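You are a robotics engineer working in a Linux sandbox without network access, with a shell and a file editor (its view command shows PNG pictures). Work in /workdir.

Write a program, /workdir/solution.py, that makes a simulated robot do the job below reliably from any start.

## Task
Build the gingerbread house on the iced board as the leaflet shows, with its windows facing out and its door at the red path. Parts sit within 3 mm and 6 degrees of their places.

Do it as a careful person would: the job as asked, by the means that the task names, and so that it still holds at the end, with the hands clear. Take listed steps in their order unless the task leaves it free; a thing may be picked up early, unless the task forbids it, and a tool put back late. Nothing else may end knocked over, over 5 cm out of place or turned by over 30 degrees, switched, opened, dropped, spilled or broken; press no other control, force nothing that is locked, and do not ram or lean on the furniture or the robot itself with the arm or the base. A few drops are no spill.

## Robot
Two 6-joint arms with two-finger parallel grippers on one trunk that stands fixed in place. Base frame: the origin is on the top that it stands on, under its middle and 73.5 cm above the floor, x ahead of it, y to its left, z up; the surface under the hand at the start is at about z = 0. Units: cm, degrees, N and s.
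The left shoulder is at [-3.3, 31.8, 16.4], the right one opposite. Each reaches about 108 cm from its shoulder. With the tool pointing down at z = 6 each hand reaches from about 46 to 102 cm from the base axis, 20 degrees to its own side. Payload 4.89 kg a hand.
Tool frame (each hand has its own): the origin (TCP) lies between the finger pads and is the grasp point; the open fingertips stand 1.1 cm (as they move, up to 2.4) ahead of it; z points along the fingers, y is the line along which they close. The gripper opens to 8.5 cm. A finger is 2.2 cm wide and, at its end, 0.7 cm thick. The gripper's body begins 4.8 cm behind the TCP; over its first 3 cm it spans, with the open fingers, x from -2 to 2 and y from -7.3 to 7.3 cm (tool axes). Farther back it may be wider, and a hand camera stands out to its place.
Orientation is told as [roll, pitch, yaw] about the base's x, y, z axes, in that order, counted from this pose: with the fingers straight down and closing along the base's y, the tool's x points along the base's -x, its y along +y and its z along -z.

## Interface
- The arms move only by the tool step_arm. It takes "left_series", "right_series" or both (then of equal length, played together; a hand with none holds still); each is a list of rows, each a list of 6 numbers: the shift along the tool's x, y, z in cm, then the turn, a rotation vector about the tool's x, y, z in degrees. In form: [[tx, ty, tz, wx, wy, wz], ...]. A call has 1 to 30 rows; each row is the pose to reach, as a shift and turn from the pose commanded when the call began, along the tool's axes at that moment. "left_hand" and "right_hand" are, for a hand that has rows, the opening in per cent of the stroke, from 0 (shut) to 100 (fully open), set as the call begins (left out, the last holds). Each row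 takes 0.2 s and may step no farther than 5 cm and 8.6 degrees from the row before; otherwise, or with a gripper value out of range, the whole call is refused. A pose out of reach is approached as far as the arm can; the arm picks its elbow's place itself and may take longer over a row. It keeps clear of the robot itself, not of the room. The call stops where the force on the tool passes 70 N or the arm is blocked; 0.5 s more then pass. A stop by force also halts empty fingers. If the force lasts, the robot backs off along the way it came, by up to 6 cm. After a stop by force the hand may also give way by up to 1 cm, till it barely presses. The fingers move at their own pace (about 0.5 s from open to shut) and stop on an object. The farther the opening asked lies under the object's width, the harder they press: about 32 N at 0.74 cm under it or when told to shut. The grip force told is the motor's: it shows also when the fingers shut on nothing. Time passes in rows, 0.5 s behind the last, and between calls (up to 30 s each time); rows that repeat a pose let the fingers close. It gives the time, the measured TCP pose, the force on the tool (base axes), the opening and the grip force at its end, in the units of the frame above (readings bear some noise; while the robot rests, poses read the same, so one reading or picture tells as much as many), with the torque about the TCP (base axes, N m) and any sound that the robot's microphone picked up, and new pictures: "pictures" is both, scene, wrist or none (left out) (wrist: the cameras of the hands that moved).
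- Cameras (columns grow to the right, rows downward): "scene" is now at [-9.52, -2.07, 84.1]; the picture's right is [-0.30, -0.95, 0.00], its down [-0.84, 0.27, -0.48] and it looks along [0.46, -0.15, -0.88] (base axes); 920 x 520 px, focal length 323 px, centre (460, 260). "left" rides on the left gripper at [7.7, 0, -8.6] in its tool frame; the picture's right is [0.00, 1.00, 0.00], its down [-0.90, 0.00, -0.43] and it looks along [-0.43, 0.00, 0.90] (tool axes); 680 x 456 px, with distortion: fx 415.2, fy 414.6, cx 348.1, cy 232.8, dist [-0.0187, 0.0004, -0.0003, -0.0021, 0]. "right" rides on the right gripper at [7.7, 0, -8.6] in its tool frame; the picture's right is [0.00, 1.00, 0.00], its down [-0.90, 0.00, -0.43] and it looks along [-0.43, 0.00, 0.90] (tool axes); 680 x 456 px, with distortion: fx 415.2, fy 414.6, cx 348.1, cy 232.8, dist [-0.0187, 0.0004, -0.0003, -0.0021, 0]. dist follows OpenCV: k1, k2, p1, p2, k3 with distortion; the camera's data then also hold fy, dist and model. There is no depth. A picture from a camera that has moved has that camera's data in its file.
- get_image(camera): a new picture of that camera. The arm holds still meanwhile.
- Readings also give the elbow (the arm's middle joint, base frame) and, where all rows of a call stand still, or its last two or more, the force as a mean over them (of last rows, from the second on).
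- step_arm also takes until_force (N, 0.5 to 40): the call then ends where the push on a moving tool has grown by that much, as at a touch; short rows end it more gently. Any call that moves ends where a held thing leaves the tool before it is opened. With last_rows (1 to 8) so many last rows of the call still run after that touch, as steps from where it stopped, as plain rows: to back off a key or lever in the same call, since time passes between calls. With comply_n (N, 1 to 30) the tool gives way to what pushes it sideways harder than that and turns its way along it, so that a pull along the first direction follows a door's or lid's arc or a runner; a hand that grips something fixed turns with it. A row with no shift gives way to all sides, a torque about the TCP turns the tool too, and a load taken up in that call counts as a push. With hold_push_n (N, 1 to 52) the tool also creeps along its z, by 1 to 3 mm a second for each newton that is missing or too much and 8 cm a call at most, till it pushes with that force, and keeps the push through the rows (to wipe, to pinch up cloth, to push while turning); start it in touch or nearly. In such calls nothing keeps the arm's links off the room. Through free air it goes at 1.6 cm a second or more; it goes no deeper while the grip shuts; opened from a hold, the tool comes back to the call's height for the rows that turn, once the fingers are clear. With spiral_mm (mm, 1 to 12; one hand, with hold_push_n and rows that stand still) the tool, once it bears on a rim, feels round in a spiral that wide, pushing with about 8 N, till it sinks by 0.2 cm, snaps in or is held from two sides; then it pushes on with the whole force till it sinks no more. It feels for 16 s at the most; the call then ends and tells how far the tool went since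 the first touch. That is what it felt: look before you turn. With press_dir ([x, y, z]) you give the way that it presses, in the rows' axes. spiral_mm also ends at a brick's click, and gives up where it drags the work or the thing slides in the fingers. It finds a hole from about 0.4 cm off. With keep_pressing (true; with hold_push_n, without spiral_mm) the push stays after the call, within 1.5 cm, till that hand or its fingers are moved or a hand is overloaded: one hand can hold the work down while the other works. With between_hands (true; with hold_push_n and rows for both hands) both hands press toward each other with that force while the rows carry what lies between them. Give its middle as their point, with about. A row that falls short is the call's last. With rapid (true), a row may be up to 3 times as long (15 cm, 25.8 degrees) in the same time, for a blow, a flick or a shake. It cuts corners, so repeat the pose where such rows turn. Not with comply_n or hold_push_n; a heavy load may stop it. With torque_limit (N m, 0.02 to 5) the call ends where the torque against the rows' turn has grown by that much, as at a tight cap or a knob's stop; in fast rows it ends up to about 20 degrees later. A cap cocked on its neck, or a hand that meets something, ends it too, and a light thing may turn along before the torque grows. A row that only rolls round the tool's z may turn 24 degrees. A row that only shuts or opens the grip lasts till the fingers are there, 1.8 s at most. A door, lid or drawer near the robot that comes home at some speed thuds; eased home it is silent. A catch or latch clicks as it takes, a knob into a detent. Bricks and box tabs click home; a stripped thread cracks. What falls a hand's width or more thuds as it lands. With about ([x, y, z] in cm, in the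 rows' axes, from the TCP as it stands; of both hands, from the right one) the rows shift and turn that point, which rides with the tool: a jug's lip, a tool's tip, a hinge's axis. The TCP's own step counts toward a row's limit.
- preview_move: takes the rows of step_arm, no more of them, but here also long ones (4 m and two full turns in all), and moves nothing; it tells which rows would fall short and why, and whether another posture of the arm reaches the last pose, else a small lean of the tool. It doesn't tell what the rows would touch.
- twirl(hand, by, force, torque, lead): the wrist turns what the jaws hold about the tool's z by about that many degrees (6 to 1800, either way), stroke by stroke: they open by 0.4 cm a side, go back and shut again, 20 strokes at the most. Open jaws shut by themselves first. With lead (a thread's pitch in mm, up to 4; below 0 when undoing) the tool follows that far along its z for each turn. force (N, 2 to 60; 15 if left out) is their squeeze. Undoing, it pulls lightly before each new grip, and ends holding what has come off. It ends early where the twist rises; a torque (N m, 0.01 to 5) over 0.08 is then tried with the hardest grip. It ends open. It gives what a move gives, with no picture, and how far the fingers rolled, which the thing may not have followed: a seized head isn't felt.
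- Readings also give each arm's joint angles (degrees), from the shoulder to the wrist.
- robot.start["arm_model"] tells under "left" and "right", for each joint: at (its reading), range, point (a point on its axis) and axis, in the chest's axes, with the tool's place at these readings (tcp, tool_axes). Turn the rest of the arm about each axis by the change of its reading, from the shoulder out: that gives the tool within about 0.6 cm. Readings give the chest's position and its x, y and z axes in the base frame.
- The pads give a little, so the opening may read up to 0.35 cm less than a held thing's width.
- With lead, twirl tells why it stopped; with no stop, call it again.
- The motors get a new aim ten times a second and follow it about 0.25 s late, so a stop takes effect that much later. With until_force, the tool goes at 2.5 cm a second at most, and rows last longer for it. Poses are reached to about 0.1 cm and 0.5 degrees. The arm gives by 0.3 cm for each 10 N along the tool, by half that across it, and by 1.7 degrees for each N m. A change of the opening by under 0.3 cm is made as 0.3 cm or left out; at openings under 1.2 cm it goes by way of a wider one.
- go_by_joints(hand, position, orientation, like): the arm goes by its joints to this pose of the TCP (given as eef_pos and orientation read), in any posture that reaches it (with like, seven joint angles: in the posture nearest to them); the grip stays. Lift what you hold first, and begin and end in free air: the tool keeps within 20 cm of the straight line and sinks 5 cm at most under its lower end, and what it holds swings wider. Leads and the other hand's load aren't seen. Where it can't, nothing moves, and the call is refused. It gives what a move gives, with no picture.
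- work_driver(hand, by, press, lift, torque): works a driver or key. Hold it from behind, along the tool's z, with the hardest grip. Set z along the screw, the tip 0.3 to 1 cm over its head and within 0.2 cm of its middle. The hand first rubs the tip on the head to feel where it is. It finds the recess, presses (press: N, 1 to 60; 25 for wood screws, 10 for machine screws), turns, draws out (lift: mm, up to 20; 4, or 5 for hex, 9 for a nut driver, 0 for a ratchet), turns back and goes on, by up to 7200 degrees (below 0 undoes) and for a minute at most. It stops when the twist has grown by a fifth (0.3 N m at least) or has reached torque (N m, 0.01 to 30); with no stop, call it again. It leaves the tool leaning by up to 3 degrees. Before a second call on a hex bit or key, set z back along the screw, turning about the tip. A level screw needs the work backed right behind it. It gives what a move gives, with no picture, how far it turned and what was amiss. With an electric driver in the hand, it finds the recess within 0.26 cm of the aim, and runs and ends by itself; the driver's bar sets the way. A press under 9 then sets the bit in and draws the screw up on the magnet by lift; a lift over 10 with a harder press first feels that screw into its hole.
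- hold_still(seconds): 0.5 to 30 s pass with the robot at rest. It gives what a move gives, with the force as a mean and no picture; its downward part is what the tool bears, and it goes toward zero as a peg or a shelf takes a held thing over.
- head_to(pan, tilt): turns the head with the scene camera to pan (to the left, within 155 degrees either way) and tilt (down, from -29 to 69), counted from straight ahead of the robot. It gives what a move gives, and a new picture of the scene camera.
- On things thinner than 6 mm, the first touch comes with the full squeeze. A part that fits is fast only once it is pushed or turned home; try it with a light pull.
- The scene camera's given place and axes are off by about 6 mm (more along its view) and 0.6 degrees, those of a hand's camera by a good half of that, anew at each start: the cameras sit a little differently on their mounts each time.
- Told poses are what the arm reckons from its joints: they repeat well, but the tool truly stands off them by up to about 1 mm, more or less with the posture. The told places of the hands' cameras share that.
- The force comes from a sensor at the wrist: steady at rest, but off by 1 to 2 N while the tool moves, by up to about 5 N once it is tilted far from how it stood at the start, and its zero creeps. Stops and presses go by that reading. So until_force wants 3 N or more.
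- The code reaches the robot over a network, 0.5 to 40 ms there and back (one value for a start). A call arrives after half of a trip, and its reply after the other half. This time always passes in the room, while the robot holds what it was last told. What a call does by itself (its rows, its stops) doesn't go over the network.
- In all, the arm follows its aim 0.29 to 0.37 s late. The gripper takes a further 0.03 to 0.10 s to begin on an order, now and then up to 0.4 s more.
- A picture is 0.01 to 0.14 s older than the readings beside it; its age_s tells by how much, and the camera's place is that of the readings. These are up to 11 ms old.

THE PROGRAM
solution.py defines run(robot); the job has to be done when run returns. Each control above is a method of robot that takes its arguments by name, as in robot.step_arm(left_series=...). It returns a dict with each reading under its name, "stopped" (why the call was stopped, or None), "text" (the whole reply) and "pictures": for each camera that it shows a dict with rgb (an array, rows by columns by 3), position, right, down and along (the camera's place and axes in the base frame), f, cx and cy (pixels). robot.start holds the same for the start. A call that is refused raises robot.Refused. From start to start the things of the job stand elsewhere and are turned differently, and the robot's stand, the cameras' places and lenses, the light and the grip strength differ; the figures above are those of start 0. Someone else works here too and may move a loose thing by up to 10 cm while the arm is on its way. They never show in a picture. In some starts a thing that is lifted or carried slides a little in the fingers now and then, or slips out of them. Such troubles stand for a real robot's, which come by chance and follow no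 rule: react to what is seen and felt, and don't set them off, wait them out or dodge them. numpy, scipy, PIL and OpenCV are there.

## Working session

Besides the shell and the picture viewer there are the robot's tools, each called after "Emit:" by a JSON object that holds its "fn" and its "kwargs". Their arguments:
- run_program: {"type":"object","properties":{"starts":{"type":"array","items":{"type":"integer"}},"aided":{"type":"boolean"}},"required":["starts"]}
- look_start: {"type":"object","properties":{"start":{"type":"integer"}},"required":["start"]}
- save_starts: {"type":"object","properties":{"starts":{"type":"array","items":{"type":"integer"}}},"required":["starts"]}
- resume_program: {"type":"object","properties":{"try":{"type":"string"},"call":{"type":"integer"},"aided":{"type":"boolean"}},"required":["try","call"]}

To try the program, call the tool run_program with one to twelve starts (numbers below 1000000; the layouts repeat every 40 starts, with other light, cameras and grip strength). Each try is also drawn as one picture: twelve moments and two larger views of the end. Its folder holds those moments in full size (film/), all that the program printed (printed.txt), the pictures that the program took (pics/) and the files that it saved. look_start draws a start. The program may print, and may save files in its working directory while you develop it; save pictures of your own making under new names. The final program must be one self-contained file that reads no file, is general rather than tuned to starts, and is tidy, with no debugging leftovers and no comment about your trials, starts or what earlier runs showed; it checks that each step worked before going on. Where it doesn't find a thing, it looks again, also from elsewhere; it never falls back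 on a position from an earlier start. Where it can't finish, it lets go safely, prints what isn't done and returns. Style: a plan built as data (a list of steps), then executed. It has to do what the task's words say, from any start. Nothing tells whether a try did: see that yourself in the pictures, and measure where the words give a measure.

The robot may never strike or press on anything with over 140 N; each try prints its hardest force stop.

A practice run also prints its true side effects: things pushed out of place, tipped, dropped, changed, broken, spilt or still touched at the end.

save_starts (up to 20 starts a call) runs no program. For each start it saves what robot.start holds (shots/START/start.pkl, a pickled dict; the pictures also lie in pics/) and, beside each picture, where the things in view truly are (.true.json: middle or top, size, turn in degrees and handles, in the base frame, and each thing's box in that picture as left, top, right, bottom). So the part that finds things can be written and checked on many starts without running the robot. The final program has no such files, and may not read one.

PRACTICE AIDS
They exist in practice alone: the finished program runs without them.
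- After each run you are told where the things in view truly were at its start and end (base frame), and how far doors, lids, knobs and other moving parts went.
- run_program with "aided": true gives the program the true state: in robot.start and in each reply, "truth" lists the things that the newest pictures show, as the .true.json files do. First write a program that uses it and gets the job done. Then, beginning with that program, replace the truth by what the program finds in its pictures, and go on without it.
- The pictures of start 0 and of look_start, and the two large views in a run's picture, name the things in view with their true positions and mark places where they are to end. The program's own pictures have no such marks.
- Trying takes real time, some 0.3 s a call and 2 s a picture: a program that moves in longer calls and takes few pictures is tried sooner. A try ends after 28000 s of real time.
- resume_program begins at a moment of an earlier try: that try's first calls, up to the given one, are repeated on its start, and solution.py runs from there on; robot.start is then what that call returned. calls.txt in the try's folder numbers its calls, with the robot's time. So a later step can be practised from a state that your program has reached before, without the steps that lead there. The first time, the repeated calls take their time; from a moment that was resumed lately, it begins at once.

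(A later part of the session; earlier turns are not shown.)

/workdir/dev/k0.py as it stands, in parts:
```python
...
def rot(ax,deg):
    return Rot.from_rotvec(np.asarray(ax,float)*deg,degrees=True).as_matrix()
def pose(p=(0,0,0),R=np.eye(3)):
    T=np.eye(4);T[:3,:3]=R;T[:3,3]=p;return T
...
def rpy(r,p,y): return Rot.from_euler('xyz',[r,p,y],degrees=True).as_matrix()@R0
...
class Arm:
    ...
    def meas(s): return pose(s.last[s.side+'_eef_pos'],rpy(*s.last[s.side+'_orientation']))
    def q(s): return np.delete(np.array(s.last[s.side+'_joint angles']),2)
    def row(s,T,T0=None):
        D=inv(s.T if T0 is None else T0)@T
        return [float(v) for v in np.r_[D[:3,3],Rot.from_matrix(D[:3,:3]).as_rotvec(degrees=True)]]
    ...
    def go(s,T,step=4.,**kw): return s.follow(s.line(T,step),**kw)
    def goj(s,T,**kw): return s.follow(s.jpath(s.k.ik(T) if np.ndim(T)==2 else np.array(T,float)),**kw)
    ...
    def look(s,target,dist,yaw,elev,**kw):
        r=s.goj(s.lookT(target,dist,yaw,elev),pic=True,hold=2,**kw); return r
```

```bash
cd /workdir; cat > dev/e2.py <<'E'
LOG=[]
class Logged:
    def __init__(s,r): s.r=r; s.start=r.start; s.tag=''
    def __getattr__(s,n):
        def f(**k):
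            r=getattr(s.r,n)(**k)
            if r.get('pictures'): LOG.append((s.tag,r))
            return r
        return f
def down(p,yaw): return pose(p,rpy(0,0,yaw))
def run(robot):
    robot=Logged(robot)
    L=Arm(robot,'left'); R=Arm(robot,'right')
    try: body(robot,L,R)
    finally: pickle.dump(LOG,open('log.pkl','wb'))
def body(robot,L,R):
    B=[38.1,-15.3,2.1]
    R.goj([-70,-15,100,85,90,-70])
    robot.tag='boardL'
    for d,y,e in((24,0,15),(24,-60,20),(24,-120,20),(24,-175,20),(24,-90,40),(24,-30,45),(24,40,25),(24,90,15),(17,0,10)):
        r=L.look(B,d,y,e); print(np.round(L.row(L.meas()),2))
    r=robot.hold_still(seconds=2); L.last=r; print('after hold',np.round(L.row(L.meas()),2))
    for p in ([34,-19,2.1],[34,-11,2.1],[42,-19,2.1],[42,-11,2.1],[33,-23,2.1],[34,-7,2.1]):
        L.look(p,13,0,15,hand=100)
    L.go(down([35,-10,25],0))
    robot.tag='partsL'
    L.look([16.3,-5.9,1],15,-90,15); L.look([16.3,-5.9,1],16,-90,45); L.look([21.3,-13.6,1.5],15,-60,45)
    L.goj(down([30,5,28],0))
    L.look([37,6.5,4],26,-70,35); L.look([37,6.5,4],26,-140,35)
    L.goj(down([30,15,28],0))
    robot.tag='boardR'
    for d,y,e in((24,0,15),(24,60,20),(24,120,20),(24,175,20),(24,90,40),(24,30,45),(24,-40,25),(24,-90,15)):
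        r=R.look(B,d,y,e); print(np.round(R.row(R.meas()),2))
    robot.tag='partsR'
    R.goj(down([38,-40,25],0))
    R.look([32.1,-41.7,.6],15,90,15); R.look([32.1,-41.7,.6],16,90,50);R.look([32.1,-41.7,.6],16,150,45)
    R.goj(down([45,-45,25],0))
    R.look([59.3,-41.4,1],14,0,20); R.look([59.3,-41.4,1],15,50,35)
    R.look([48.5,-37,3],22,0,35); R.look([48.5,-37,3],22,90,30);R.look([48.5,-39,3],22,140,35)
    R.goj(down([38,-40,30],60))
    def show(tag,p,yaw,op,zc,tilt=False):
        robot.tag=tag
        L.goj(down([p[0],p[1],24],yaw),hand=op)
        L.go(down(p,yaw),step=2,hold=2,pic=True)
        r=L.go(L.T,hand=0,hold=3,pic=True); print(tag,r['left_grip_width'],r['left_finger_force'],r['left_contact_force'])
        r=L.go(down([p[0],p[1],24],yaw),step=2,hold=2,pic=True); print(tag,r['left_grip_width'],r['left_mean force'])
        H=np.array([38,2,32.])
        if tilt:
            L.goj(pose(H,rot([1,0,0],-45)@rpy(0,0,0)))
            c=H+L.T[:3,2]*zc
            R.look(c,19,90,100); R.look(c,19,70,85)
        else:
            L.goj(down(H,0)); c=H-UP*zc
            R.look(c,19,90,88); R.look(c,19,60,80)
            if tag in('tree','wall'):
                L.goj(down(H,-170)); R.look(c,19,90,88)
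        R.goj(down([38,-40,30],60))
        L.goj(down([p[0],p[1],24],yaw))
        L.go(down([p[0],p[1],p[2]+2.5],yaw),step=2)
        r=L.go(down([p[0],p[1],p[2]-.3],yaw),step=.5,until_force=5); print('back',r['left_eef_pos'],r['left_contact_force'])
        L.go(L.T,hand=op,hold=2)
        L.go(down([p[0],p[1],24],yaw),step=2)
    show('wall',[28.5,6.5,5.6],-90,35,2)
    show('door',[40.5,6.5,8.2],-90,35,2.5)
    show('window',[46.5,6.5,8.6],-90,35,2)
    show('wafer',[16.3,-5.9,2.7],-1,55,2,True)
    show('chimney',[21.3,-13.6,3.6],-3,55,2,True)
    robot.tag='gripper'
    H=np.array([38,2,32.]); L.goj(down(H,-90)); R.look(H+5*UP,25,90,85)
    for op in (100,50,25,0):
        r=L.go(L.T,hand=op,hold=3); print(op,r['left_grip_width']); R.go(R.T,pic=True)
    L.goj(down(H,0)); R.go(R.T,pic=True)
    L.goj(down([30,15,28],0))
    # tree by the right hand, shown to the left
    robot.tag='tree'
    R.goj(down([48.5,-40.5,22],90),hand=35); R.go(down([48.5,-40.5,6.2],90),step=2,hold=2,pic=True)
    r=R.go(R.T,hand=0,hold=3); print(r['right_grip_width']); R.go(down([48.5,-40.5,22],90),step=2,hold=2,pic=True)
    H=np.array([38,-12,32.]); R.goj(down(H,0)); L.look(H-2*UP,17,-90,88,hand=100); R.goj(down(H,170)); L.go(L.T,pic=True)
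E
cat dev/k0.py dev/e2.py > solution.py
```

```text
(no output)
```

Emit:
{"fn": "run_program", "kwargs": {"starts": [0]}}

```text
start 0: the program ran to its end; ended at 351 s after 137 calls; force stops 0; side effects: house ridge broken; house chimney broken; house tree0 is still touched; picture: runs/005_start0/film.png
truly, at the start (base frame, cm): iced stone board middle [38.1, -15.3, 1.1], turned -90.0 degrees; gingerbread wall middle [28.5, 6.5, 3.4], turned -90.0 degrees; gingerbread wall middle [34.5, 6.5, 3.4], turned -90.0 degrees; door gable middle [40.5, 6.5, 5.9], turned -90.0 degrees; window gable middle [46.5, 6.5, 6.6], turned -90.0 degrees; gingerbread roof middle [15.0, -28.2, 1.1], turned -170.0 degrees; gingerbread roof middle [32.1, -41.7, 1.1], turned 93.0 degrees; pink ridge wafer middle [16.3, -5.9, 0.8], turned -91.0 degrees; red chimney middle [21.3, -13.6, 1.5], turned -3.0 degrees; biscuit tree middle [48.5, -40.5, 3.7], turned -90.0 degrees; biscuit tree middle [48.5, -33.7, 3.7], turned -90.0 degrees; orange lollipop middle [59.3, -41.4, 1.2], turned -156.0 degrees; gingerbread leaflet middle [61.5, -13.7, 13.3], turned -90.0 degrees; black round brush middle [43.0, 26.0, 6.9], turned -90.0 degrees; pink round brush middle [43.0, 31.0, 6.9], turned -90.0 degrees
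truly, at the end (base frame, cm): iced stone board middle [38.1, -15.3, 1.1], turned -90.0 degrees; gingerbread wall middle [28.6, 6.5, 3.4], turned -90.0 degrees; gingerbread wall middle [34.5, 6.5, 3.4], turned -90.0 degrees; door gable middle [40.8, 6.5, 5.9], turned -90.0 degrees; window gable middle [46.5, 6.5, 6.6], turned -90.0 degrees; gingerbread roof middle [15.0, -28.2, 1.1], turned -170.0 degrees; gingerbread roof middle [32.1, -41.7, 1.1], turned 93.0 degrees; pink ridge wafer middle [16.4, -5.7, 0.8], turned -91.0 degrees; red chimney middle [21.3, -13.6, 1.5], turned -3.0 degrees; biscuit tree middle [37.6, -12.0, 29.4], turned -10.0 degrees; biscuit tree middle [48.5, -33.7, 3.7], turned -90.0 degrees; orange lollipop middle [59.3, -41.4, 1.2], turned -156.0 degrees; gingerbread leaflet middle [61.3, -13.6, 13.3], turned -90.0 degrees; black round brush middle [43.0, 26.0, 6.9], turned -90.0 degrees
[ 0.01 -0.02  0.02 -0.2   0.    0.  ]
[-0.    0.05 -0.03 -0.11 -0.    0.1 ]
[ 0.   -0.    0.07  0.22 -0.1  -0.2 ]
[ 0.06 -0.02  0.01 -0.01 -0.    0.1 ]
[-0.03  0.02  0.04  0.1  -0.    0.  ]
[ 0.03 -0.01  0.05 -0.07 -0.    0.09]
[-0.07 -0.01  0.    0.1  -0.1  -0.1 ]
[ 0.01 -0.01 -0.01  0.1   0.1  -0.  ]
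[-0.05  0.01  0.02 -0.2  -0.2  -0.  ]
after hold [-0.05  0.01  0.02 -0.2  -0.2  -0.  ]
[ 0.1   0.01  0.03  0.06 -0.1   0.2 ]
[ 0.    0.   -0.02 -0.01 -0.2   0.1 ]
[ 0.02  0.03  0.   -0.2  -0.   -0.  ]
[-0.03  0.02 -0.01  0.01 -0.1  -0.1 ]
[-0.01 -0.02 -0.01  0.3  -0.1   0.  ]
[ 0.   -0.07 -0.03 -0.13  0.   -0.09]
[-0.02  0.03 -0.03 -0.2   0.1   0.  ]
[ 0.01 -0.02 -0.04  0.28 -0.1   0.1 ]
STOP None ['right hand out of reach, approached as far as the arm can: row 1 (row 1: joint 6 at its end (1 is at the shoulder); short by 0.1 cm and 4.0 degrees)']
wall 0.44 28.5 [-0.4, 0.4, 0.8]
wall 0.44 [-1.09, 0.61, 0.0]
STOP stopped in row 6 (left hand): the force on the tool changed by as much as was asked; the commanded pose now lies on the row's line, as far along as the tool got []
back [28.56, 6.5, 5.96] [0.3, 0.2, 0.6]
door 0.48 28.9 [-0.2, 0.6, 0.3]
door 0.48 [-0.28, 0.4, -0.44]
STOP stopped in row 6 (left hand): the force on the tool changed by as much as was asked; the commanded pose now lies on the row's line, as far along as the tool got []
back [40.53, 6.43, 8.24] [-0.5, 0.4, 1.2]
window 0.48 28.9 [-0.4, 0.2, -0.1]
window 0.48 [-0.2, 0.52, -0.78]
STOP stopped in row 6 (left hand): the force on the tool changed by as much as was asked; the commanded pose now lies on the row's line, as far along as the tool got []
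back [46.41, 6.53, 8.66] [-0.7, 0.6, 1.1]
wafer 1.28 31.5 [0.4, 0.6, -0.2]
wafer 1.08 [-0.86, 0.75, -0.15]
STOP stopped in row 6 (left hand): the force on the tool changed by as much as was asked; the commanded pose now lies on the row's line, as far along as the tool got []
back [16.21, -5.71, 2.84] [-0.7, 0.4, 1.0]
chimney 1.52 31.4 [-0.8, 0.2, 0.3]
chimney 1.52 [-0.56, 0.53, 0.03]
STOP stopped in row 5 (left hand): the held thing left the tool; the commanded pose is now the measured one []
STOP stopped in row 21 (left hand): the force on the tool changed by as much as was asked; the commanded pose now lies on the row's line, as far along as the tool got []
back [21.33, -13.62, 5.38] [0.4, 0.4, 0.6]
100 8.48
50 4.24
25 2.12
0 0.0
0.56
```

```bash
cd /workdir; ls runs runs/005*/ ; ls -la *.pkl
```

```text
runs:
003_start2
004_start0
005_start0

runs/005_start0/:
calls.txt
film
film.png
log.pkl
pics
printed.txt
solution.pyls: cannot access '*.pkl': No such file or directory
```

```bash
cd /workdir; cat > dev/show.py <<'E'
import pickle,sys,numpy as np
from PIL import Image, ImageDraw
def load(p):
    L=pickle.load(open(p,'rb')); out=[]
    for tag,r in L:
        for c,pic in r['pictures'].items(): out.append((tag,c,pic,r))
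    return out
def sheet(items,out,cols=3,scale=1.0,rot=True):
    ims=[]
    for lab,rgb in items:
        im=Image.fromarray(np.ascontiguousarray(rgb))
        if rot: im=im.rotate(180)
        im=im.resize((int(im.width*scale),int(im.height*scale)),Image.LANCZOS); ImageDraw.Draw(im).text((4,im.height-14),str(lab),fill=(255,255,0)); ims.append(im)
    w=max(i.width for i in ims);h=max(i.height for i in ims)
    W=Image.new('RGB',(w*cols,h*((len(ims)+cols-1)//cols)))
    for k,im in enumerate(ims): W.paste(im,((k%cols)*w,(k//cols)*h))
    W.save(out)
E
python3 - <<'E'
import sys; sys.path.insert(0,'dev')
from show import *
D=load('runs/005_start0/log.pkl')
print([(i,d[0],d[1][0]) for i,d in enumerate(D)])
idx=[i for i,d in enumerate(D) if d[0] in('wall','door','window')]
sheet([(f'{i} {D[i][0]}',D[i][2]['rgb']) for i in idx],'/tmp/m.png',4,0.68)
E
cat runs/005_start0/calls.txt | sed -n 95,125p | tr '\n' ';'
```

```text
[(0, 'boardL', 'l'), (1, 'boardL', 'l'), (2, 'boardL', 'l'), (3, 'boardL', 'l'), (4, 'boardL', 'l'), (5, 'boardL', 'l'), (6, 'boardL', 'l'), (7, 'boardL', 'l'), (8, 'boardL', 'l'), (9, 'boardL', 'l'), (10, 'boardL', 'l'), (11, 'boardL', 'l'), (12, 'boardL', 'l'), (13, 'boardL', 'l'), (14, 'boardL', 'l'), (15, 'partsL', 'l'), (16, 'partsL', 'l'), (17, 'partsL', 'l'), (18, 'partsL', 'l'), (19, 'partsL', 'l'), (20, 'boardR', 'r'), (21, 'boardR', 'r'), (22, 'boardR', 'r'), (23, 'boardR', 'r'), (24, 'boardR', 'r'), (25, 'boardR', 'r'), (26, 'boardR', 'r'), (27, 'boardR', 'r'), (28, 'partsR', 'r'), (29, 'partsR', 'r'), (30, 'partsR', 'r'), (31, 'partsR', 'r'), (32, 'partsR', 'r'), (33, 'partsR', 'r'), (34, 'partsR', 'r'), (35, 'partsR', 'r'), (36, 'wall', 'l'), (37, 'wall', 'l'), (38, 'wall', 'l'), (39, 'wall', 'r'), (40, 'wall', 'r'), (41, 'wall', 'r'), (42,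 'door', 'l'), (43, 'door', 'l'), (44, 'door', 'l'), (45, 'door', 'r'), (46, 'door', 'r'), (47, 'window', 'l'), (48, 'window', 'l'), (49, 'window', 'l'), (50, 'window', 'r'), (51, 'window', 'r'), (52, 'wafer', 'l'), (53, 'wafer', 'l'), (54, 'wafer', 'l'), (55, 'wafer', 'r'), (56, 'wafer', 'r'), (57, 'chimney', 'l'), (58, 'chimney', 'l'), (59, 'chimney', 'l'), (60, 'chimney', 'r'), (61, 'chimney', 'r'), (62, 'gripper', 'r'), (63, 'gripper', 'r'), (64, 'gripper', 'r'), (65, 'gripper', 'r'), (66, 'gripper', 'r'), (67, 'gripper', 'r'), (68, 'tree', 'r'), (69, 'tree', 'r'), (70, 'tree', 'l'), (71, 'tree', 'l')]
95 254.9 s step_arm;96 257.1 s step_arm;97 259.6 s step_arm;98 261.9 s step_arm;99 264.6 s step_arm;100 266.6 s step_arm;101 268.1 s step_arm;102 271.0 s step_arm;103 272.3 s step_arm;104 275.6 s step_arm;105 277.3 s step_arm;106 280.6 s step_arm;107 282.8 s step_arm;108 286.3 s step_arm;109 288.4 s step_arm;110 290.9 s step_arm;111 293.1 s step_arm;112 294.6 s step_arm;113 299.4 s step_arm;114 300.9 s step_arm;115 303.6 s step_arm;116 306.7 s step_arm;117 309.8 s step_arm;118 311.7 s step_arm;119 312.6 s step_arm;120 314.5 s step_arm;121 315.4 s step_arm;122 317.1 s step_arm;123 318.0 s step_arm;124 319.7 s step_arm;125 320.6 s step_arm;
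```

View /tmp/m.png

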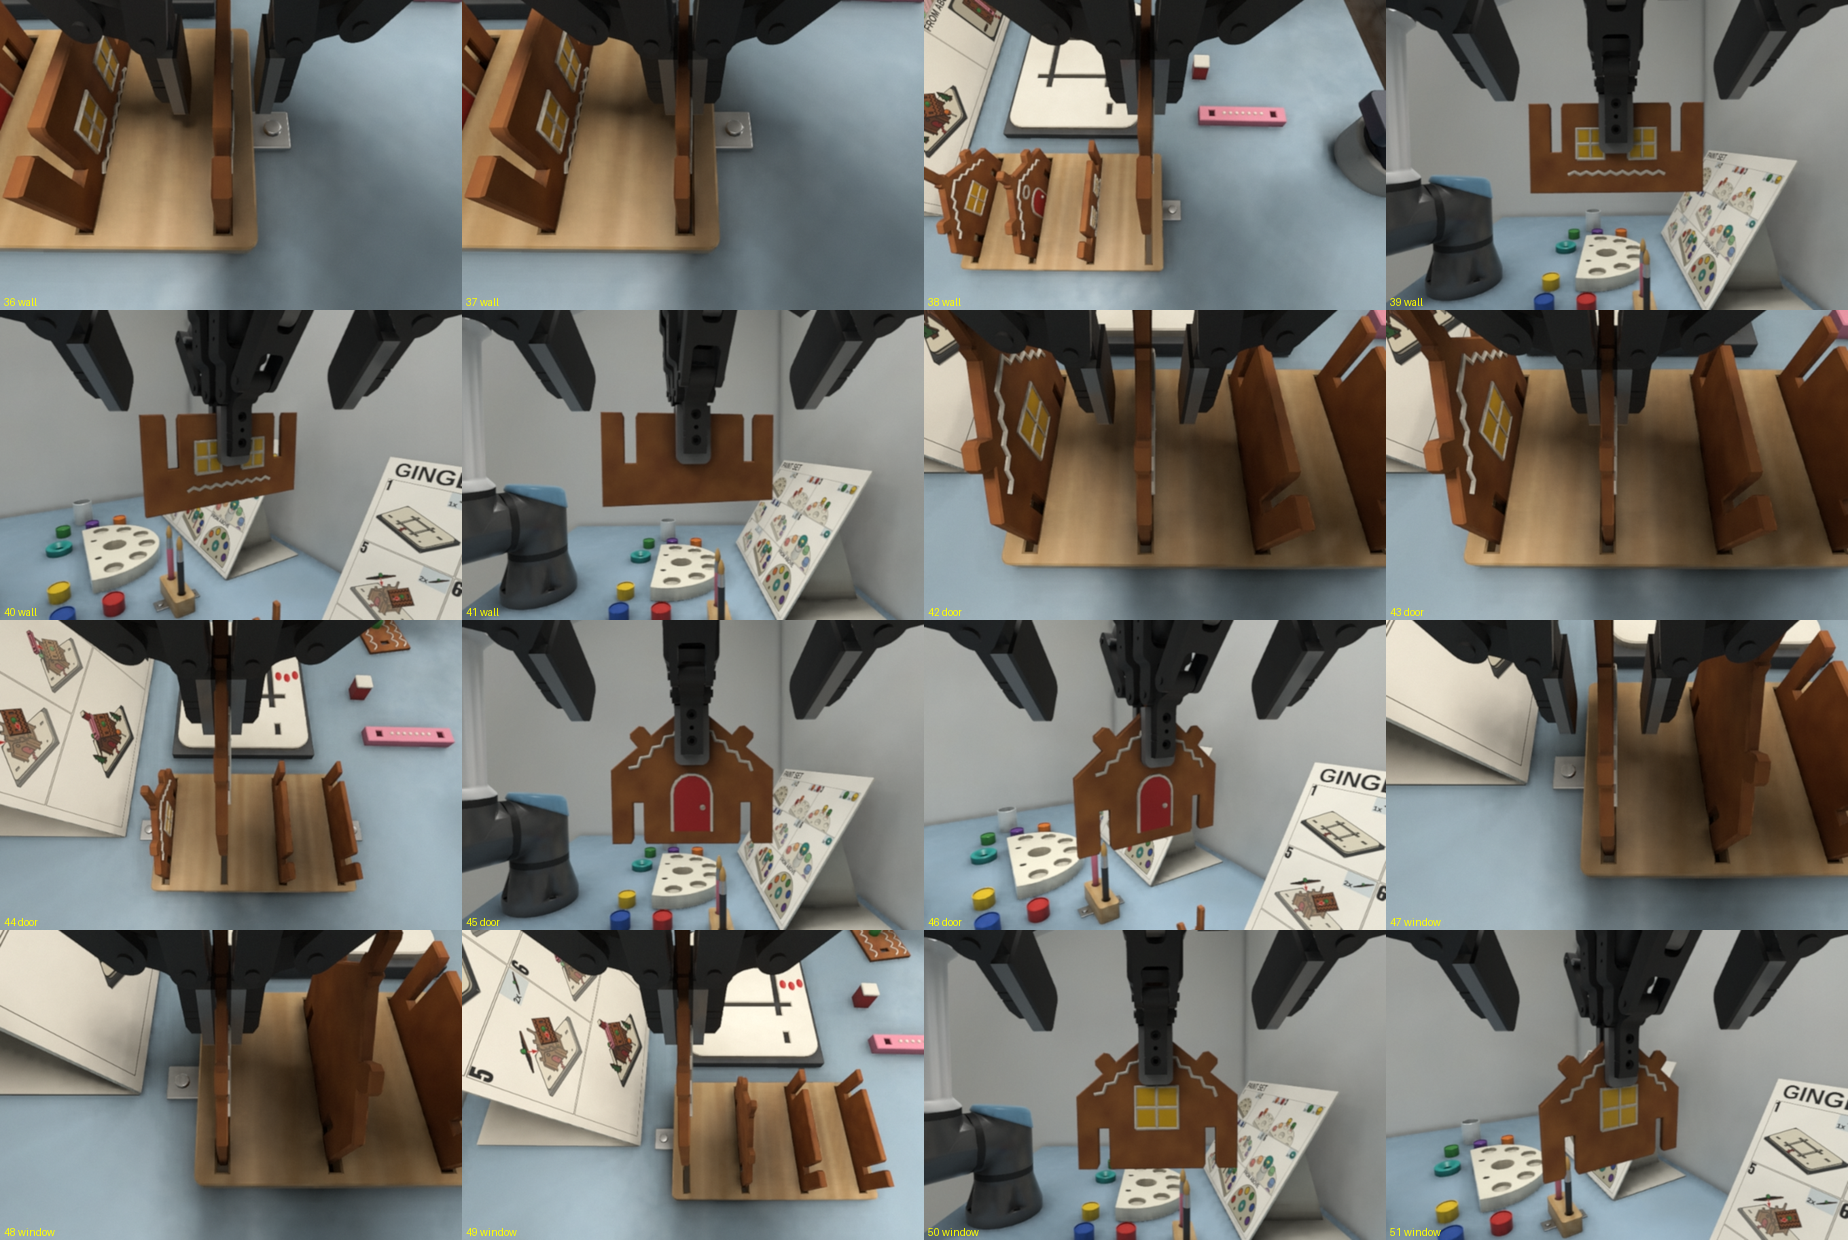

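```bash
cd /workdir; python3 - <<'E'
import sys; sys.path.insert(0,'dev')
from show import *
D=load('runs/005_start0/log.pkl')
idx=[52,53,55,56,57,58,60,61,63,64,66,67,68,69,70,71]
sheet([(f'{i} {D[i][0]}',D[i][2]['rgb']) for i in idx],'/tmp/m.png',4,0.68)
E
```

```text
(no output)
```

View /tmp/m.png

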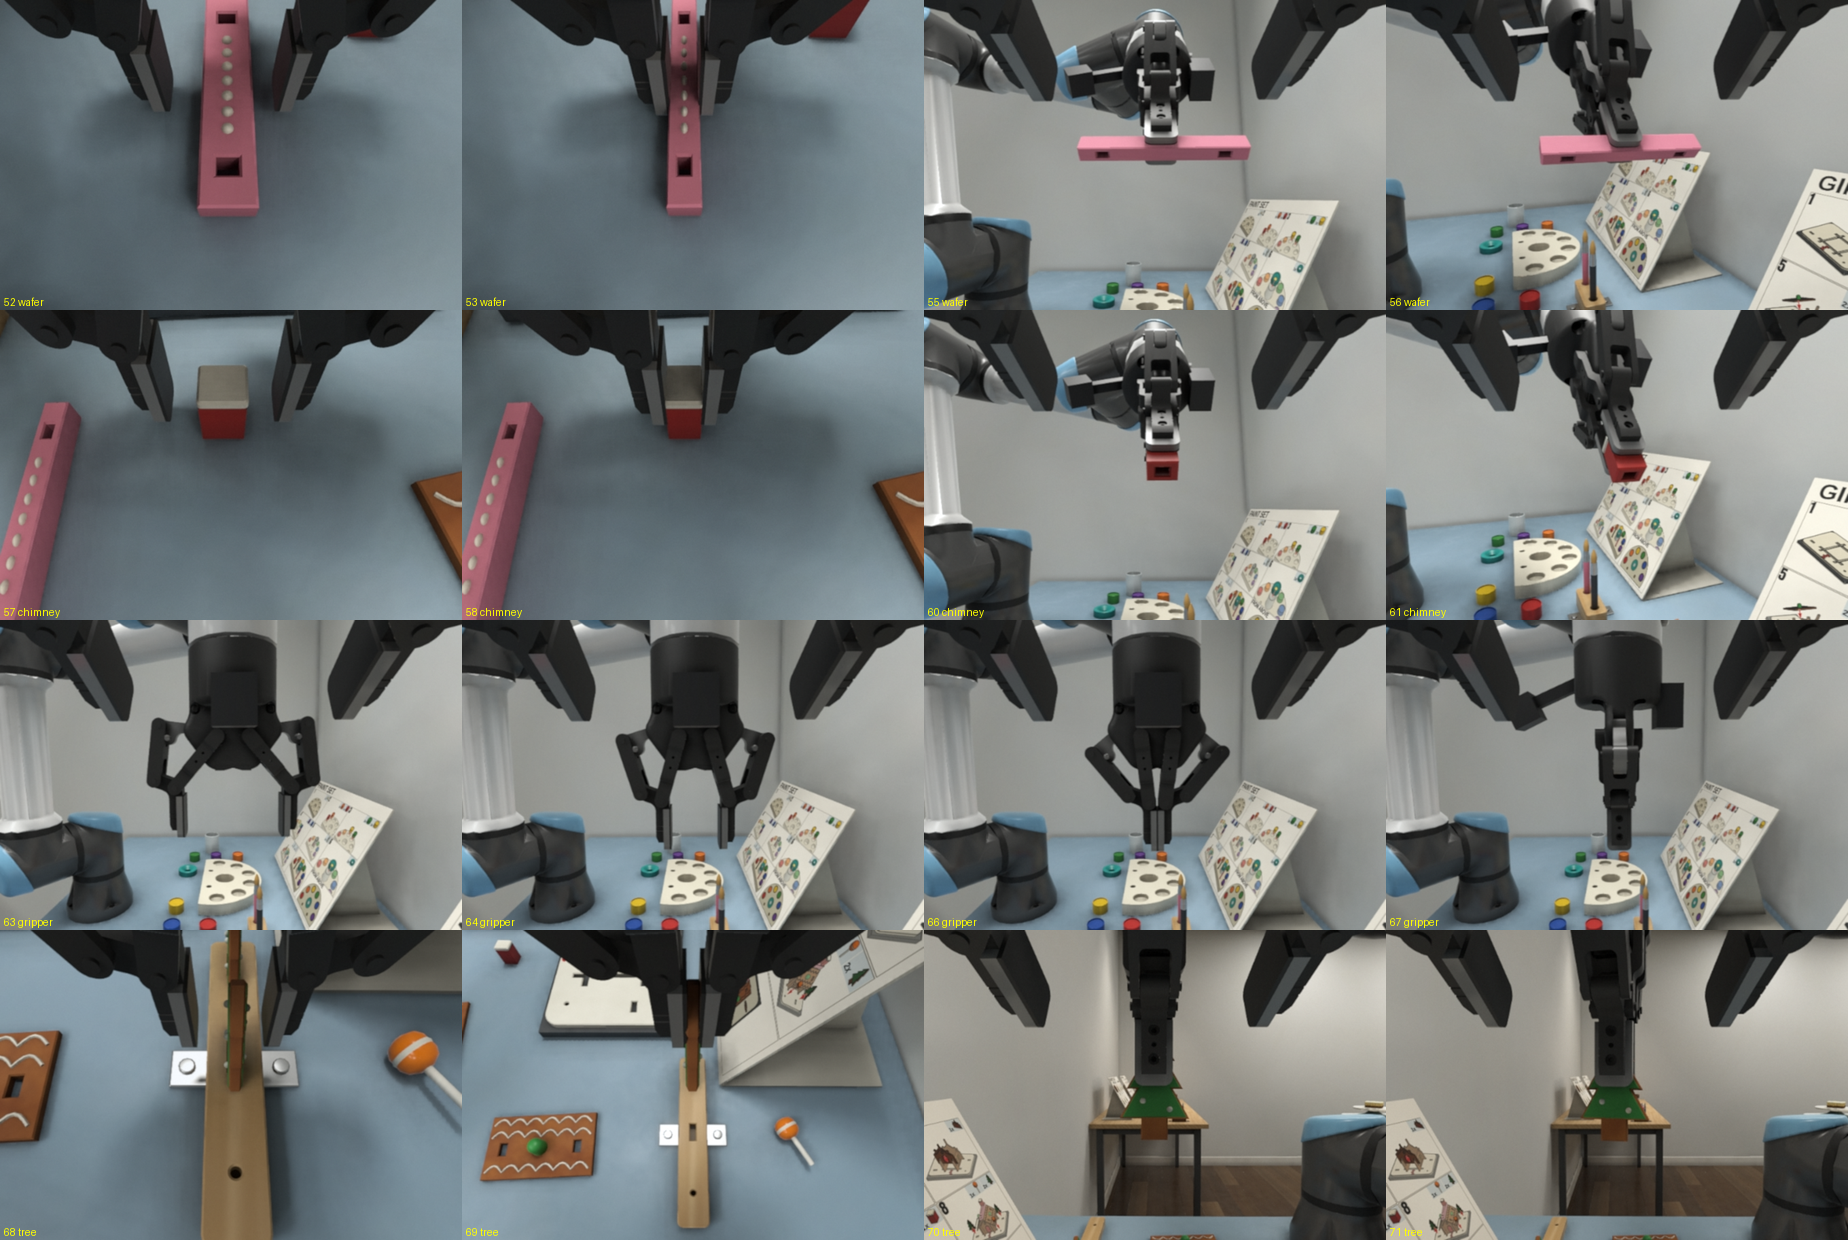

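```bash
cd /workdir; cat > dev/e3.py <<'E'
import time
LOG=[]
class Logged:
    def __init__(s,r): s.r=r; s.start=r.start; s.tag=''; s.t=[]; s.c=0
    def __getattr__(s,n):
        def f(**k):
            t=time.time(); r=getattr(s.r,n)(**k)
            c=r.get('clock',s.c); s.t.append((time.time()-t,c-s.c,len(r.get('pictures') or {}))); s.c=c
            if r.get('pictures'): LOG.append((s.tag,r))
            return r
        return f
def down(p,yaw): return pose(p,rpy(0,0,yaw))
def run(robot):
    robot=Logged(robot)
    L=Arm(robot,'left'); R=Arm(robot,'right')
    try: body(robot,L,R)
    finally:
        pickle.dump(LOG,open('log.pkl','wb'))
        t=np.array(robot.t); print('time',t.sum(0).round(1),np.linalg.lstsq(np.c_[np.ones(len(t)),t[:,1:]],t[:,0],rcond=None)[0].round(2))
def body(robot,L,R):
    tr=robot.start['truth']; tr=tr['things'] if isinstance(tr,dict) else tr
    get=lambda n:[t for t in tr if n in t['name']][0]
    by=get('board')['centre'][1]
    dmax={-11.0:.05,-11.6:.12,-14.9:.2,-14.8:.3,-16.4:.45}.get(by,.1)
    R.go(pose(R.T[:3,3]*[1,1,0]+[0,0,42],R.T[:3,:3]))
    R.goj([-125,-15,90,75,90,R.q()[5]])
    robot.tag='scene'; robot.head_to(pan=-25,tilt=58)
    L.go(down([30,0,40],0)); robot.tag='survey'; L.goj(down([24,-5,42],-20),pic=True)
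    for n,w,z,dy in (('wafer',2.2,2.6,0),('chimney',2.0,3.3,0)):
        t=get(n); p=np.array(t['centre']); yaw=t['yaw']+90
        yaw=(yaw+90+40)%180-90-40
        L.goj(down([p[0],p[1],16],yaw),hand=45); L.go(down([p[0],p[1],z],yaw),step=3)
        out=[]
        for d in [x for x in(-.08,0,.05,.12,.2,.3,.45) if x<=dmax][-4:]:
            L.go(L.T,hand=34)
            r=L.go(L.T,hand=(w-d)/8.48*100,hold=1); out.append((d,r['left_grip_width'],r['left_finger_force']))
        r=L.go(down([p[0],p[1],z+4],yaw),step=2,pic=True); tt=r['truth']; tt=tt['things'] if isinstance(tt,dict) else tt
        print(n,out,'lift',r['left_grip_width'],r['left_finger_force'],[(x['centre'],x['size']) for x in tt if n in x['name']])
        L.go(down([p[0],p[1],z+.1],yaw),step=2); L.go(L.T,hand=45); L.go(down([p[0],p[1],16],yaw))
E
cat dev/k0.py dev/e3.py > solution.py
```

```text
(no output)
```

Emit:
{"fn": "run_program", "kwargs": {"starts": [1,10,15,19,26], "aided": true}}

```text
start 1: the program ran to its end; ended at 41 s after 29 calls; force stops 0; side effects: house ridge broken; picture: runs/006_start1/film.png
truly, at the start (base frame, cm): iced stone board middle [35.0, -11.0, 1.1], turned -90.0 degrees; gingerbread wall middle [23.5, 11.5, 3.4], turned -90.0 degrees; gingerbread wall middle [29.5, 11.5, 3.4], turned -90.0 degrees; door gable middle [35.5, 11.5, 5.9], turned -90.0 degrees; window gable middle [41.5, 11.5, 6.6], turned -90.0 degrees; gingerbread roof middle [5.4, -24.0, 1.1], turned 36.0 degrees; gingerbread roof middle [31.0, -32.6, 1.1], turned -137.0 degrees; pink ridge wafer middle [17.1, -6.0, 0.8], turned 148.0 degrees; red chimney middle [20.5, -22.3, 1.5], turned 16.0 degrees; biscuit tree middle [43.5, -35.5, 3.7], turned -90.0 degrees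; biscuit tree middle [43.5, -28.7, 3.7], turned -90.0 degrees; gingerbread leaflet middle [57.8, -9.7, 13.3], turned -89.0 degrees; black round brush middle [38.0, 31.0, 6.9], turned -90.0 degrees; pink round brush middle [38.0, 36.0, 6.9], turned -90.0 degrees
truly, at the end (base frame, cm): iced stone board middle [35.0, -11.0, 1.1], turned -90.0 degrees; gingerbread wall middle [23.5, 11.5, 3.4], turned -90.0 degrees; gingerbread wall middle [29.5, 11.5, 3.4], turned -90.0 degrees; door gable middle [35.5, 11.5, 5.9], turned -90.0 degrees; window gable middle [41.5, 11.5, 6.6], turned -90.0 degrees; gingerbread roof middle [5.4, -24.0, 1.1], turned 36.0 degrees; gingerbread roof middle [31.0, -32.6, 1.1], turned -137.0 degrees; pink ridge wafer middle [18.0, -6.6, 0.6], turned 147.0 degrees; red chimney middle [20.1, -18.9, 1.0], turned 28.0 degrees; orange lollipop middle [20.9, -32.2, 1.2], turned 151.0 degrees; gingerbread leaflet middle [57.8, -9.7, 13.3], turned -89.0 degrees
wafer [(-0.08, 2.27, 0.0), (0, 2.2, 0.5), (0.05, 2.2, 0.3)] lift 2.2 0.0 [([17.7, -6.4, 0.8], [2.2, 11.2, 1.5])]
chimney [(-0.08, 2.08, 0.1), (0, 2.0, 0.1), (0.05, 2.0, 0.0)] lift 2.0 0.0 [([20.1, -19.0, 1.0], [2.0, 2.0, 3.0])]
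time [61.9 41.   4. ] [0.63 0.91 1.6 ]

start 10: the program ran to its end; ended at 47 s after 33 calls; force stops 0; side effects: none; picture: runs/006_start10/film.png
truly, at the start (base frame, cm): iced stone board middle [36.3, -11.6, 1.1], turned -89.0 degrees; gingerbread wall middle [23.5, 11.5, 3.4], turned -90.0 degrees; gingerbread wall middle [29.5, 11.5, 3.4], turned -90.0 degrees; door gable middle [35.5, 11.5, 5.9], turned -90.0 degrees; window gable middle [41.5, 11.5, 6.6], turned -90.0 degrees; gingerbread roof middle [7.0, -19.0, 1.1], turned -87.0 degrees; gingerbread roof middle [16.5, -29.2, 1.1], turned 102.0 degrees; pink ridge wafer middle [18.9, -14.2, 0.8], turned -28.0 degrees; red chimney middle [12.9, 1.0, 1.5], turned -116.0 degrees; biscuit tree middle [43.5, -35.5, 3.7], turned -90.0 degrees; biscuit tree middle [43.5, -28.7, 3.7], turned -90.0 degrees; gingerbread leaflet middle [57.8, -11.2, 13.3], turned -91.0 degrees; black round brush middle [38.0, 31.0, 6.9], turned -90.0 degrees; pink round brush middle [38.0, 36.0, 6.9], turned -90.0 degrees
truly, at the end (base frame, cm): iced stone board middle [36.3, -11.6, 1.1], turned -89.0 degrees; gingerbread wall middle [23.5, 11.5, 3.4], turned -90.0 degrees; gingerbread wall middle [29.5, 11.5, 3.4], turned -90.0 degrees; door gable middle [35.5, 11.5, 5.9], turned -90.0 degrees; window gable middle [41.5, 11.5, 6.6], turned -90.0 degrees; gingerbread roof middle [7.0, -19.0, 1.1], turned -87.0 degrees; gingerbread roof middle [16.5, -29.2, 1.1], turned 102.0 degrees; pink ridge wafer middle [18.8, -14.2, 0.8], turned -28.0 degrees; red chimney middle [12.9, 1.0, 1.5], turned -117.0 degrees; biscuit tree middle [43.5, -35.5, 3.7], turned -90.0 degrees; biscuit tree middle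 [43.5, -28.7, 3.7], turned -90.0 degrees; orange lollipop middle [28.3, -39.0, 1.2], turned -96.0 degrees; blue paint pot middle [20.5, 36.5, 1.2], turned -90.0 degrees; red paint pot middle [28.0, 36.5, 1.2], turned -90.0 degrees
wafer [(-0.08, 2.27, 0.1), (0, 2.2, 0.6), (0.05, 2.2, 0.1), (0.12, 2.16, 1.7)] lift 2.16 1.5 [([18.9, -14.2, 4.8], [2.2, 11.2, 1.5])]
chimney [(-0.08, 2.05, 0.1), (0, 2.05, 0.1), (0.05, 2.02, 1.2), (0.12, 1.94, 2.0)] lift 1.94 2.2 [([12.8, 1.0, 5.6], [2.0, 2.0, 3.0])]
time [77.1 46.9  4. ] [0.65 0.98 2.38]

start 15: the program crashed; ended at 29 s after 19 calls; force stops 0; side effects: none; picture: runs/006_start15/film.png
truly, at the start (base frame, cm): iced stone board middle [41.7, -14.9, 1.1], turned -89.0 degrees; gingerbread wall middle [28.5, 6.5, 3.4], turned -90.0 degrees; gingerbread wall middle [34.5, 6.5, 3.4], turned -90.0 degrees; door gable middle [40.5, 6.5, 5.9], turned -90.0 degrees; window gable middle [46.5, 6.5, 6.6], turned -90.0 degrees; gingerbread roof middle [17.4, -31.1, 1.1], turned -146.0 degrees; gingerbread roof middle [34.4, -37.9, 1.1], turned 173.0 degrees; pink ridge wafer middle [20.2, -9.3, 0.8], turned 138.0 degrees; red chimney middle [41.4, -40.2, 1.5], turned -59.0 degrees; biscuit tree middle [48.5, -40.5, 3.7], turned -90.0 degrees; biscuit tree middle [48.5, -33.7, 3.7], turned -90.0 degrees; gingerbread leaflet middle [63.0, -15.4, 13.3], turned -90.0 degrees; black round brush middle [43.0, 26.0, 6.9], turned -90.0 degrees; pink round brush middle [43.0, 31.0, 6.9], turned -90.0 degrees
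truly, at the end (base frame, cm): iced stone board middle [41.7, -14.9, 1.1], turned -89.0 degrees; gingerbread wall middle [28.5, 6.5, 3.4], turned -90.0 degrees; gingerbread roof middle [17.4, -31.1, 1.1], turned -146.0 degrees; gingerbread roof middle [34.4, -37.9, 1.1], turned 173.0 degrees; pink ridge wafer middle [15.4, -9.0, 1.1], turned -38.0 degrees; red chimney middle [41.4, -40.2, 1.5], turned -59.0 degrees; biscuit tree middle [48.5, -40.5, 3.7], turned -90.0 degrees; biscuit tree middle [48.5, -33.7, 3.7], turned -90.0 degrees; orange lollipop middle [21.9, -43.0, 1.2], turned -77.0 degrees; gingerbread leaflet middle [63.0, -15.4, 13.3], turned -90.0 degrees; black round brush middle [43.0, 26.0, 6.9], turned -90.0 degrees; blue paint pot middle [25.5, 31.5, 1.2], turned -90.0 degrees
wafer [(0, 2.16, 0.0), (0.05, 2.16, 0.0), (0.12, 2.07, 0.0), (0.2, 1.95, 0.0)] lift 1.95 0.1 [([15.6, -9.2, 1.1], [2.2, 11.2, 1.5])]
time [45.2 29.3  3. ] [0.46 0.99 2.46]
Traceback (most recent call last):
  File "solution.py", line 90, in run
    try: body(robot,L,R)
         ~~~~^^^^^^^^^^^
  File "solution.py", line 106, in body
    L.goj(down([p[0],p[1],16],yaw),hand=45); L.go(down([p[0],p[1],z],yaw),step=3)
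    ~~~~~^^^^^^^^^^^^^^^^^^^^^^^^^^^^^^^^^^
  File "solution.py", line 68, in goj
    def goj(s,T,**kw): return s.follow(s.jpath(s.k.ik(T) if np.ndim(T)==2 else np.array(T,float)),**kw)
                                       ~~~~~~~^^^^^^^^^^^^^^^^^^^^^^^^^^^^^^^^^^^^^^^^^^^^^^^^^^^
  File "solution.py", line 63, in jpath
    Ts=[s.k.fk(q0+(q1-q0)*i/n) for i in range(n+1)]
                   ~~^~~
TypeError: unsupported operand type(s) for -: 'NoneType' and 'float'

start 19: the program ran to its end; ended at 49 s after 33 calls; force stops 0; side effects: none; picture: runs/006_start19/film.png
truly, at the start (base frame, cm): iced stone board middle [40.3, -14.8, 1.1], turned -88.0 degrees; gingerbread wall middle [28.5, 6.5, 3.4], turned -90.0 degrees; gingerbread wall middle [34.5, 6.5, 3.4], turned -90.0 degrees; door gable middle [40.5, 6.5, 5.9], turned -90.0 degrees; window gable middle [46.5, 6.5, 6.6], turned -90.0 degrees; gingerbread roof middle [39.0, -41.0, 1.1], turned 167.0 degrees; pink ridge wafer middle [21.0, -9.9, 0.8], turned -173.0 degrees; red chimney middle [15.6, -13.6, 1.5], turned 49.0 degrees; biscuit tree middle [48.5, -40.5, 3.7], turned -90.0 degrees; biscuit tree middle [48.5, -33.7, 3.7], turned -90.0 degrees; orange lollipop middle [25.6, -21.6, 1.2], turned -115.0 degrees; gingerbread leaflet middle [62.9, -16.0, 13.3], turned -90.0 degrees; black round brush middle [43.0, 26.0, 6.9], turned -90.0 degrees; pink round brush middle [43.0, 31.0, 6.9], turned -90.0 degrees
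truly, at the end (base frame, cm): iced stone board middle [40.3, -14.8, 1.1], turned -88.0 degrees; gingerbread wall middle [28.5, 6.5, 3.4], turned -90.0 degrees; gingerbread wall middle [34.5, 6.5, 3.4], turned -90.0 degrees; door gable middle [40.5, 6.5, 5.9], turned -90.0 degrees; gingerbread roof middle [20.8, -37.4, 1.1], turned -132.0 degrees; gingerbread roof middle [39.0, -41.0, 1.1], turned 167.0 degrees; pink ridge wafer middle [21.0, -10.0, 0.8], turned -173.0 degrees; red chimney middle [15.6, -13.6, 1.5], turned 49.0 degrees; biscuit tree middle [48.5, -40.5, 3.7], turned -90.0 degrees; biscuit tree middle [48.5, -33.7, 3.7], turned -90.0 degrees; orange lollipop middle [25.6, -21.6, 1.2], turned -115.0 degrees
STOP stopped in row 2 (left hand): the held thing left the tool; the commanded pose is now the measured one []
wafer [(0.05, 2.2, 0.6), (0.12, 2.09, 0.0), (0.2, 1.96, 0.0), (0.3, 1.87, 0.2)] lift 1.87 0.4 [([20.9, -10.0, 4.8], [2.2, 11.2, 1.5])]
chimney [(0.05, 2.0, 0.1), (0.12, 2.0, 2.0), (0.2, 1.96, 3.4), (0.3, 1.91, 8.0)] lift 1.91 7.6 [([15.6, -13.6, 5.5], [2.0, 2.0, 3.0])]
time [80.  48.8  4. ] [1.07 0.81 1.3 ]

start 26: the program ran to its end; ended at 49 s after 33 calls; force stops 0; side effects: house ridge broken; picture: runs/006_start26/film.png
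truly, at the start (base frame, cm): iced stone board middle [38.5, -16.4, 1.1], turned -93.0 degrees; gingerbread wall middle [28.5, 6.5, 3.4], turned -90.0 degrees; gingerbread wall middle [34.5, 6.5, 3.4], turned -90.0 degrees; door gable middle [40.5, 6.5, 5.9], turned -90.0 degrees; window gable middle [46.5, 6.5, 6.6], turned -90.0 degrees; gingerbread roof middle [37.3, -36.2, 1.1], turned -102.0 degrees; pink ridge wafer middle [21.0, -11.2, 0.8], turned 91.0 degrees; red chimney middle [18.7, -21.6, 1.5], turned -15.0 degrees; biscuit tree middle [48.5, -40.5, 3.7], turned -90.0 degrees; biscuit tree middle [48.5, -33.7, 3.7], turned -90.0 degrees; gingerbread leaflet middle [61.7, -14.4, 13.3], turned -90.0 degrees; black round brush middle [43.0, 26.0, 6.9], turned -90.0 degrees; pink round brush middle [43.0, 31.0, 6.9], turned -90.0 degrees; red paint pot middle [33.0, 31.5, 1.2], turned -90.0 degrees
truly, at the end (base frame, cm): iced stone board middle [38.5, -16.4, 1.1], turned -93.0 degrees; gingerbread wall middle [28.5, 6.5, 3.4], turned -90.0 degrees; gingerbread wall middle [34.5, 6.5, 3.4], turned -90.0 degrees; door gable middle [40.5, 6.5, 5.9], turned -90.0 degrees; window gable middle [46.5, 6.5, 6.6], turned -90.0 degrees; gingerbread roof middle [19.4, -37.1, 1.1], turned 157.0 degrees; gingerbread roof middle [37.3, -36.2, 1.1], turned -102.0 degrees; pink ridge wafer middle [21.0, -11.2, 0.8], turned 91.0 degrees; red chimney middle [18.7, -21.6, 1.5], turned -15.0 degrees; orange lollipop middle [29.9, -44.8, 1.2], turned -81.0 degrees; gingerbread leaflet middle [61.7, -14.4, 13.3], turned -90.0 degrees
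STOP stopped in row 2 (left hand): the held thing left the tool; the commanded pose is now the measured one []
wafer [(0.12, 2.16, 1.4), (0.2, 2.16, 6.1), (0.3, 1.88, 0.0), (0.45, 1.76, 0.0)] lift 1.76 0.1 [([21.0, -11.2, 0.8], [2.2, 11.2, 1.5])]
chimney [(0.12, 1.96, 3.0), (0.2, 1.88, 4.2), (0.3, 1.84, 7.0), (0.45, 1.84, 15.5)] lift 1.84 15.5 [([18.7, -21.7, 5.5], [2.0, 2.0, 3.0])]
time [82.2 48.6  4. ] [0.61 1.15 1.56]
```

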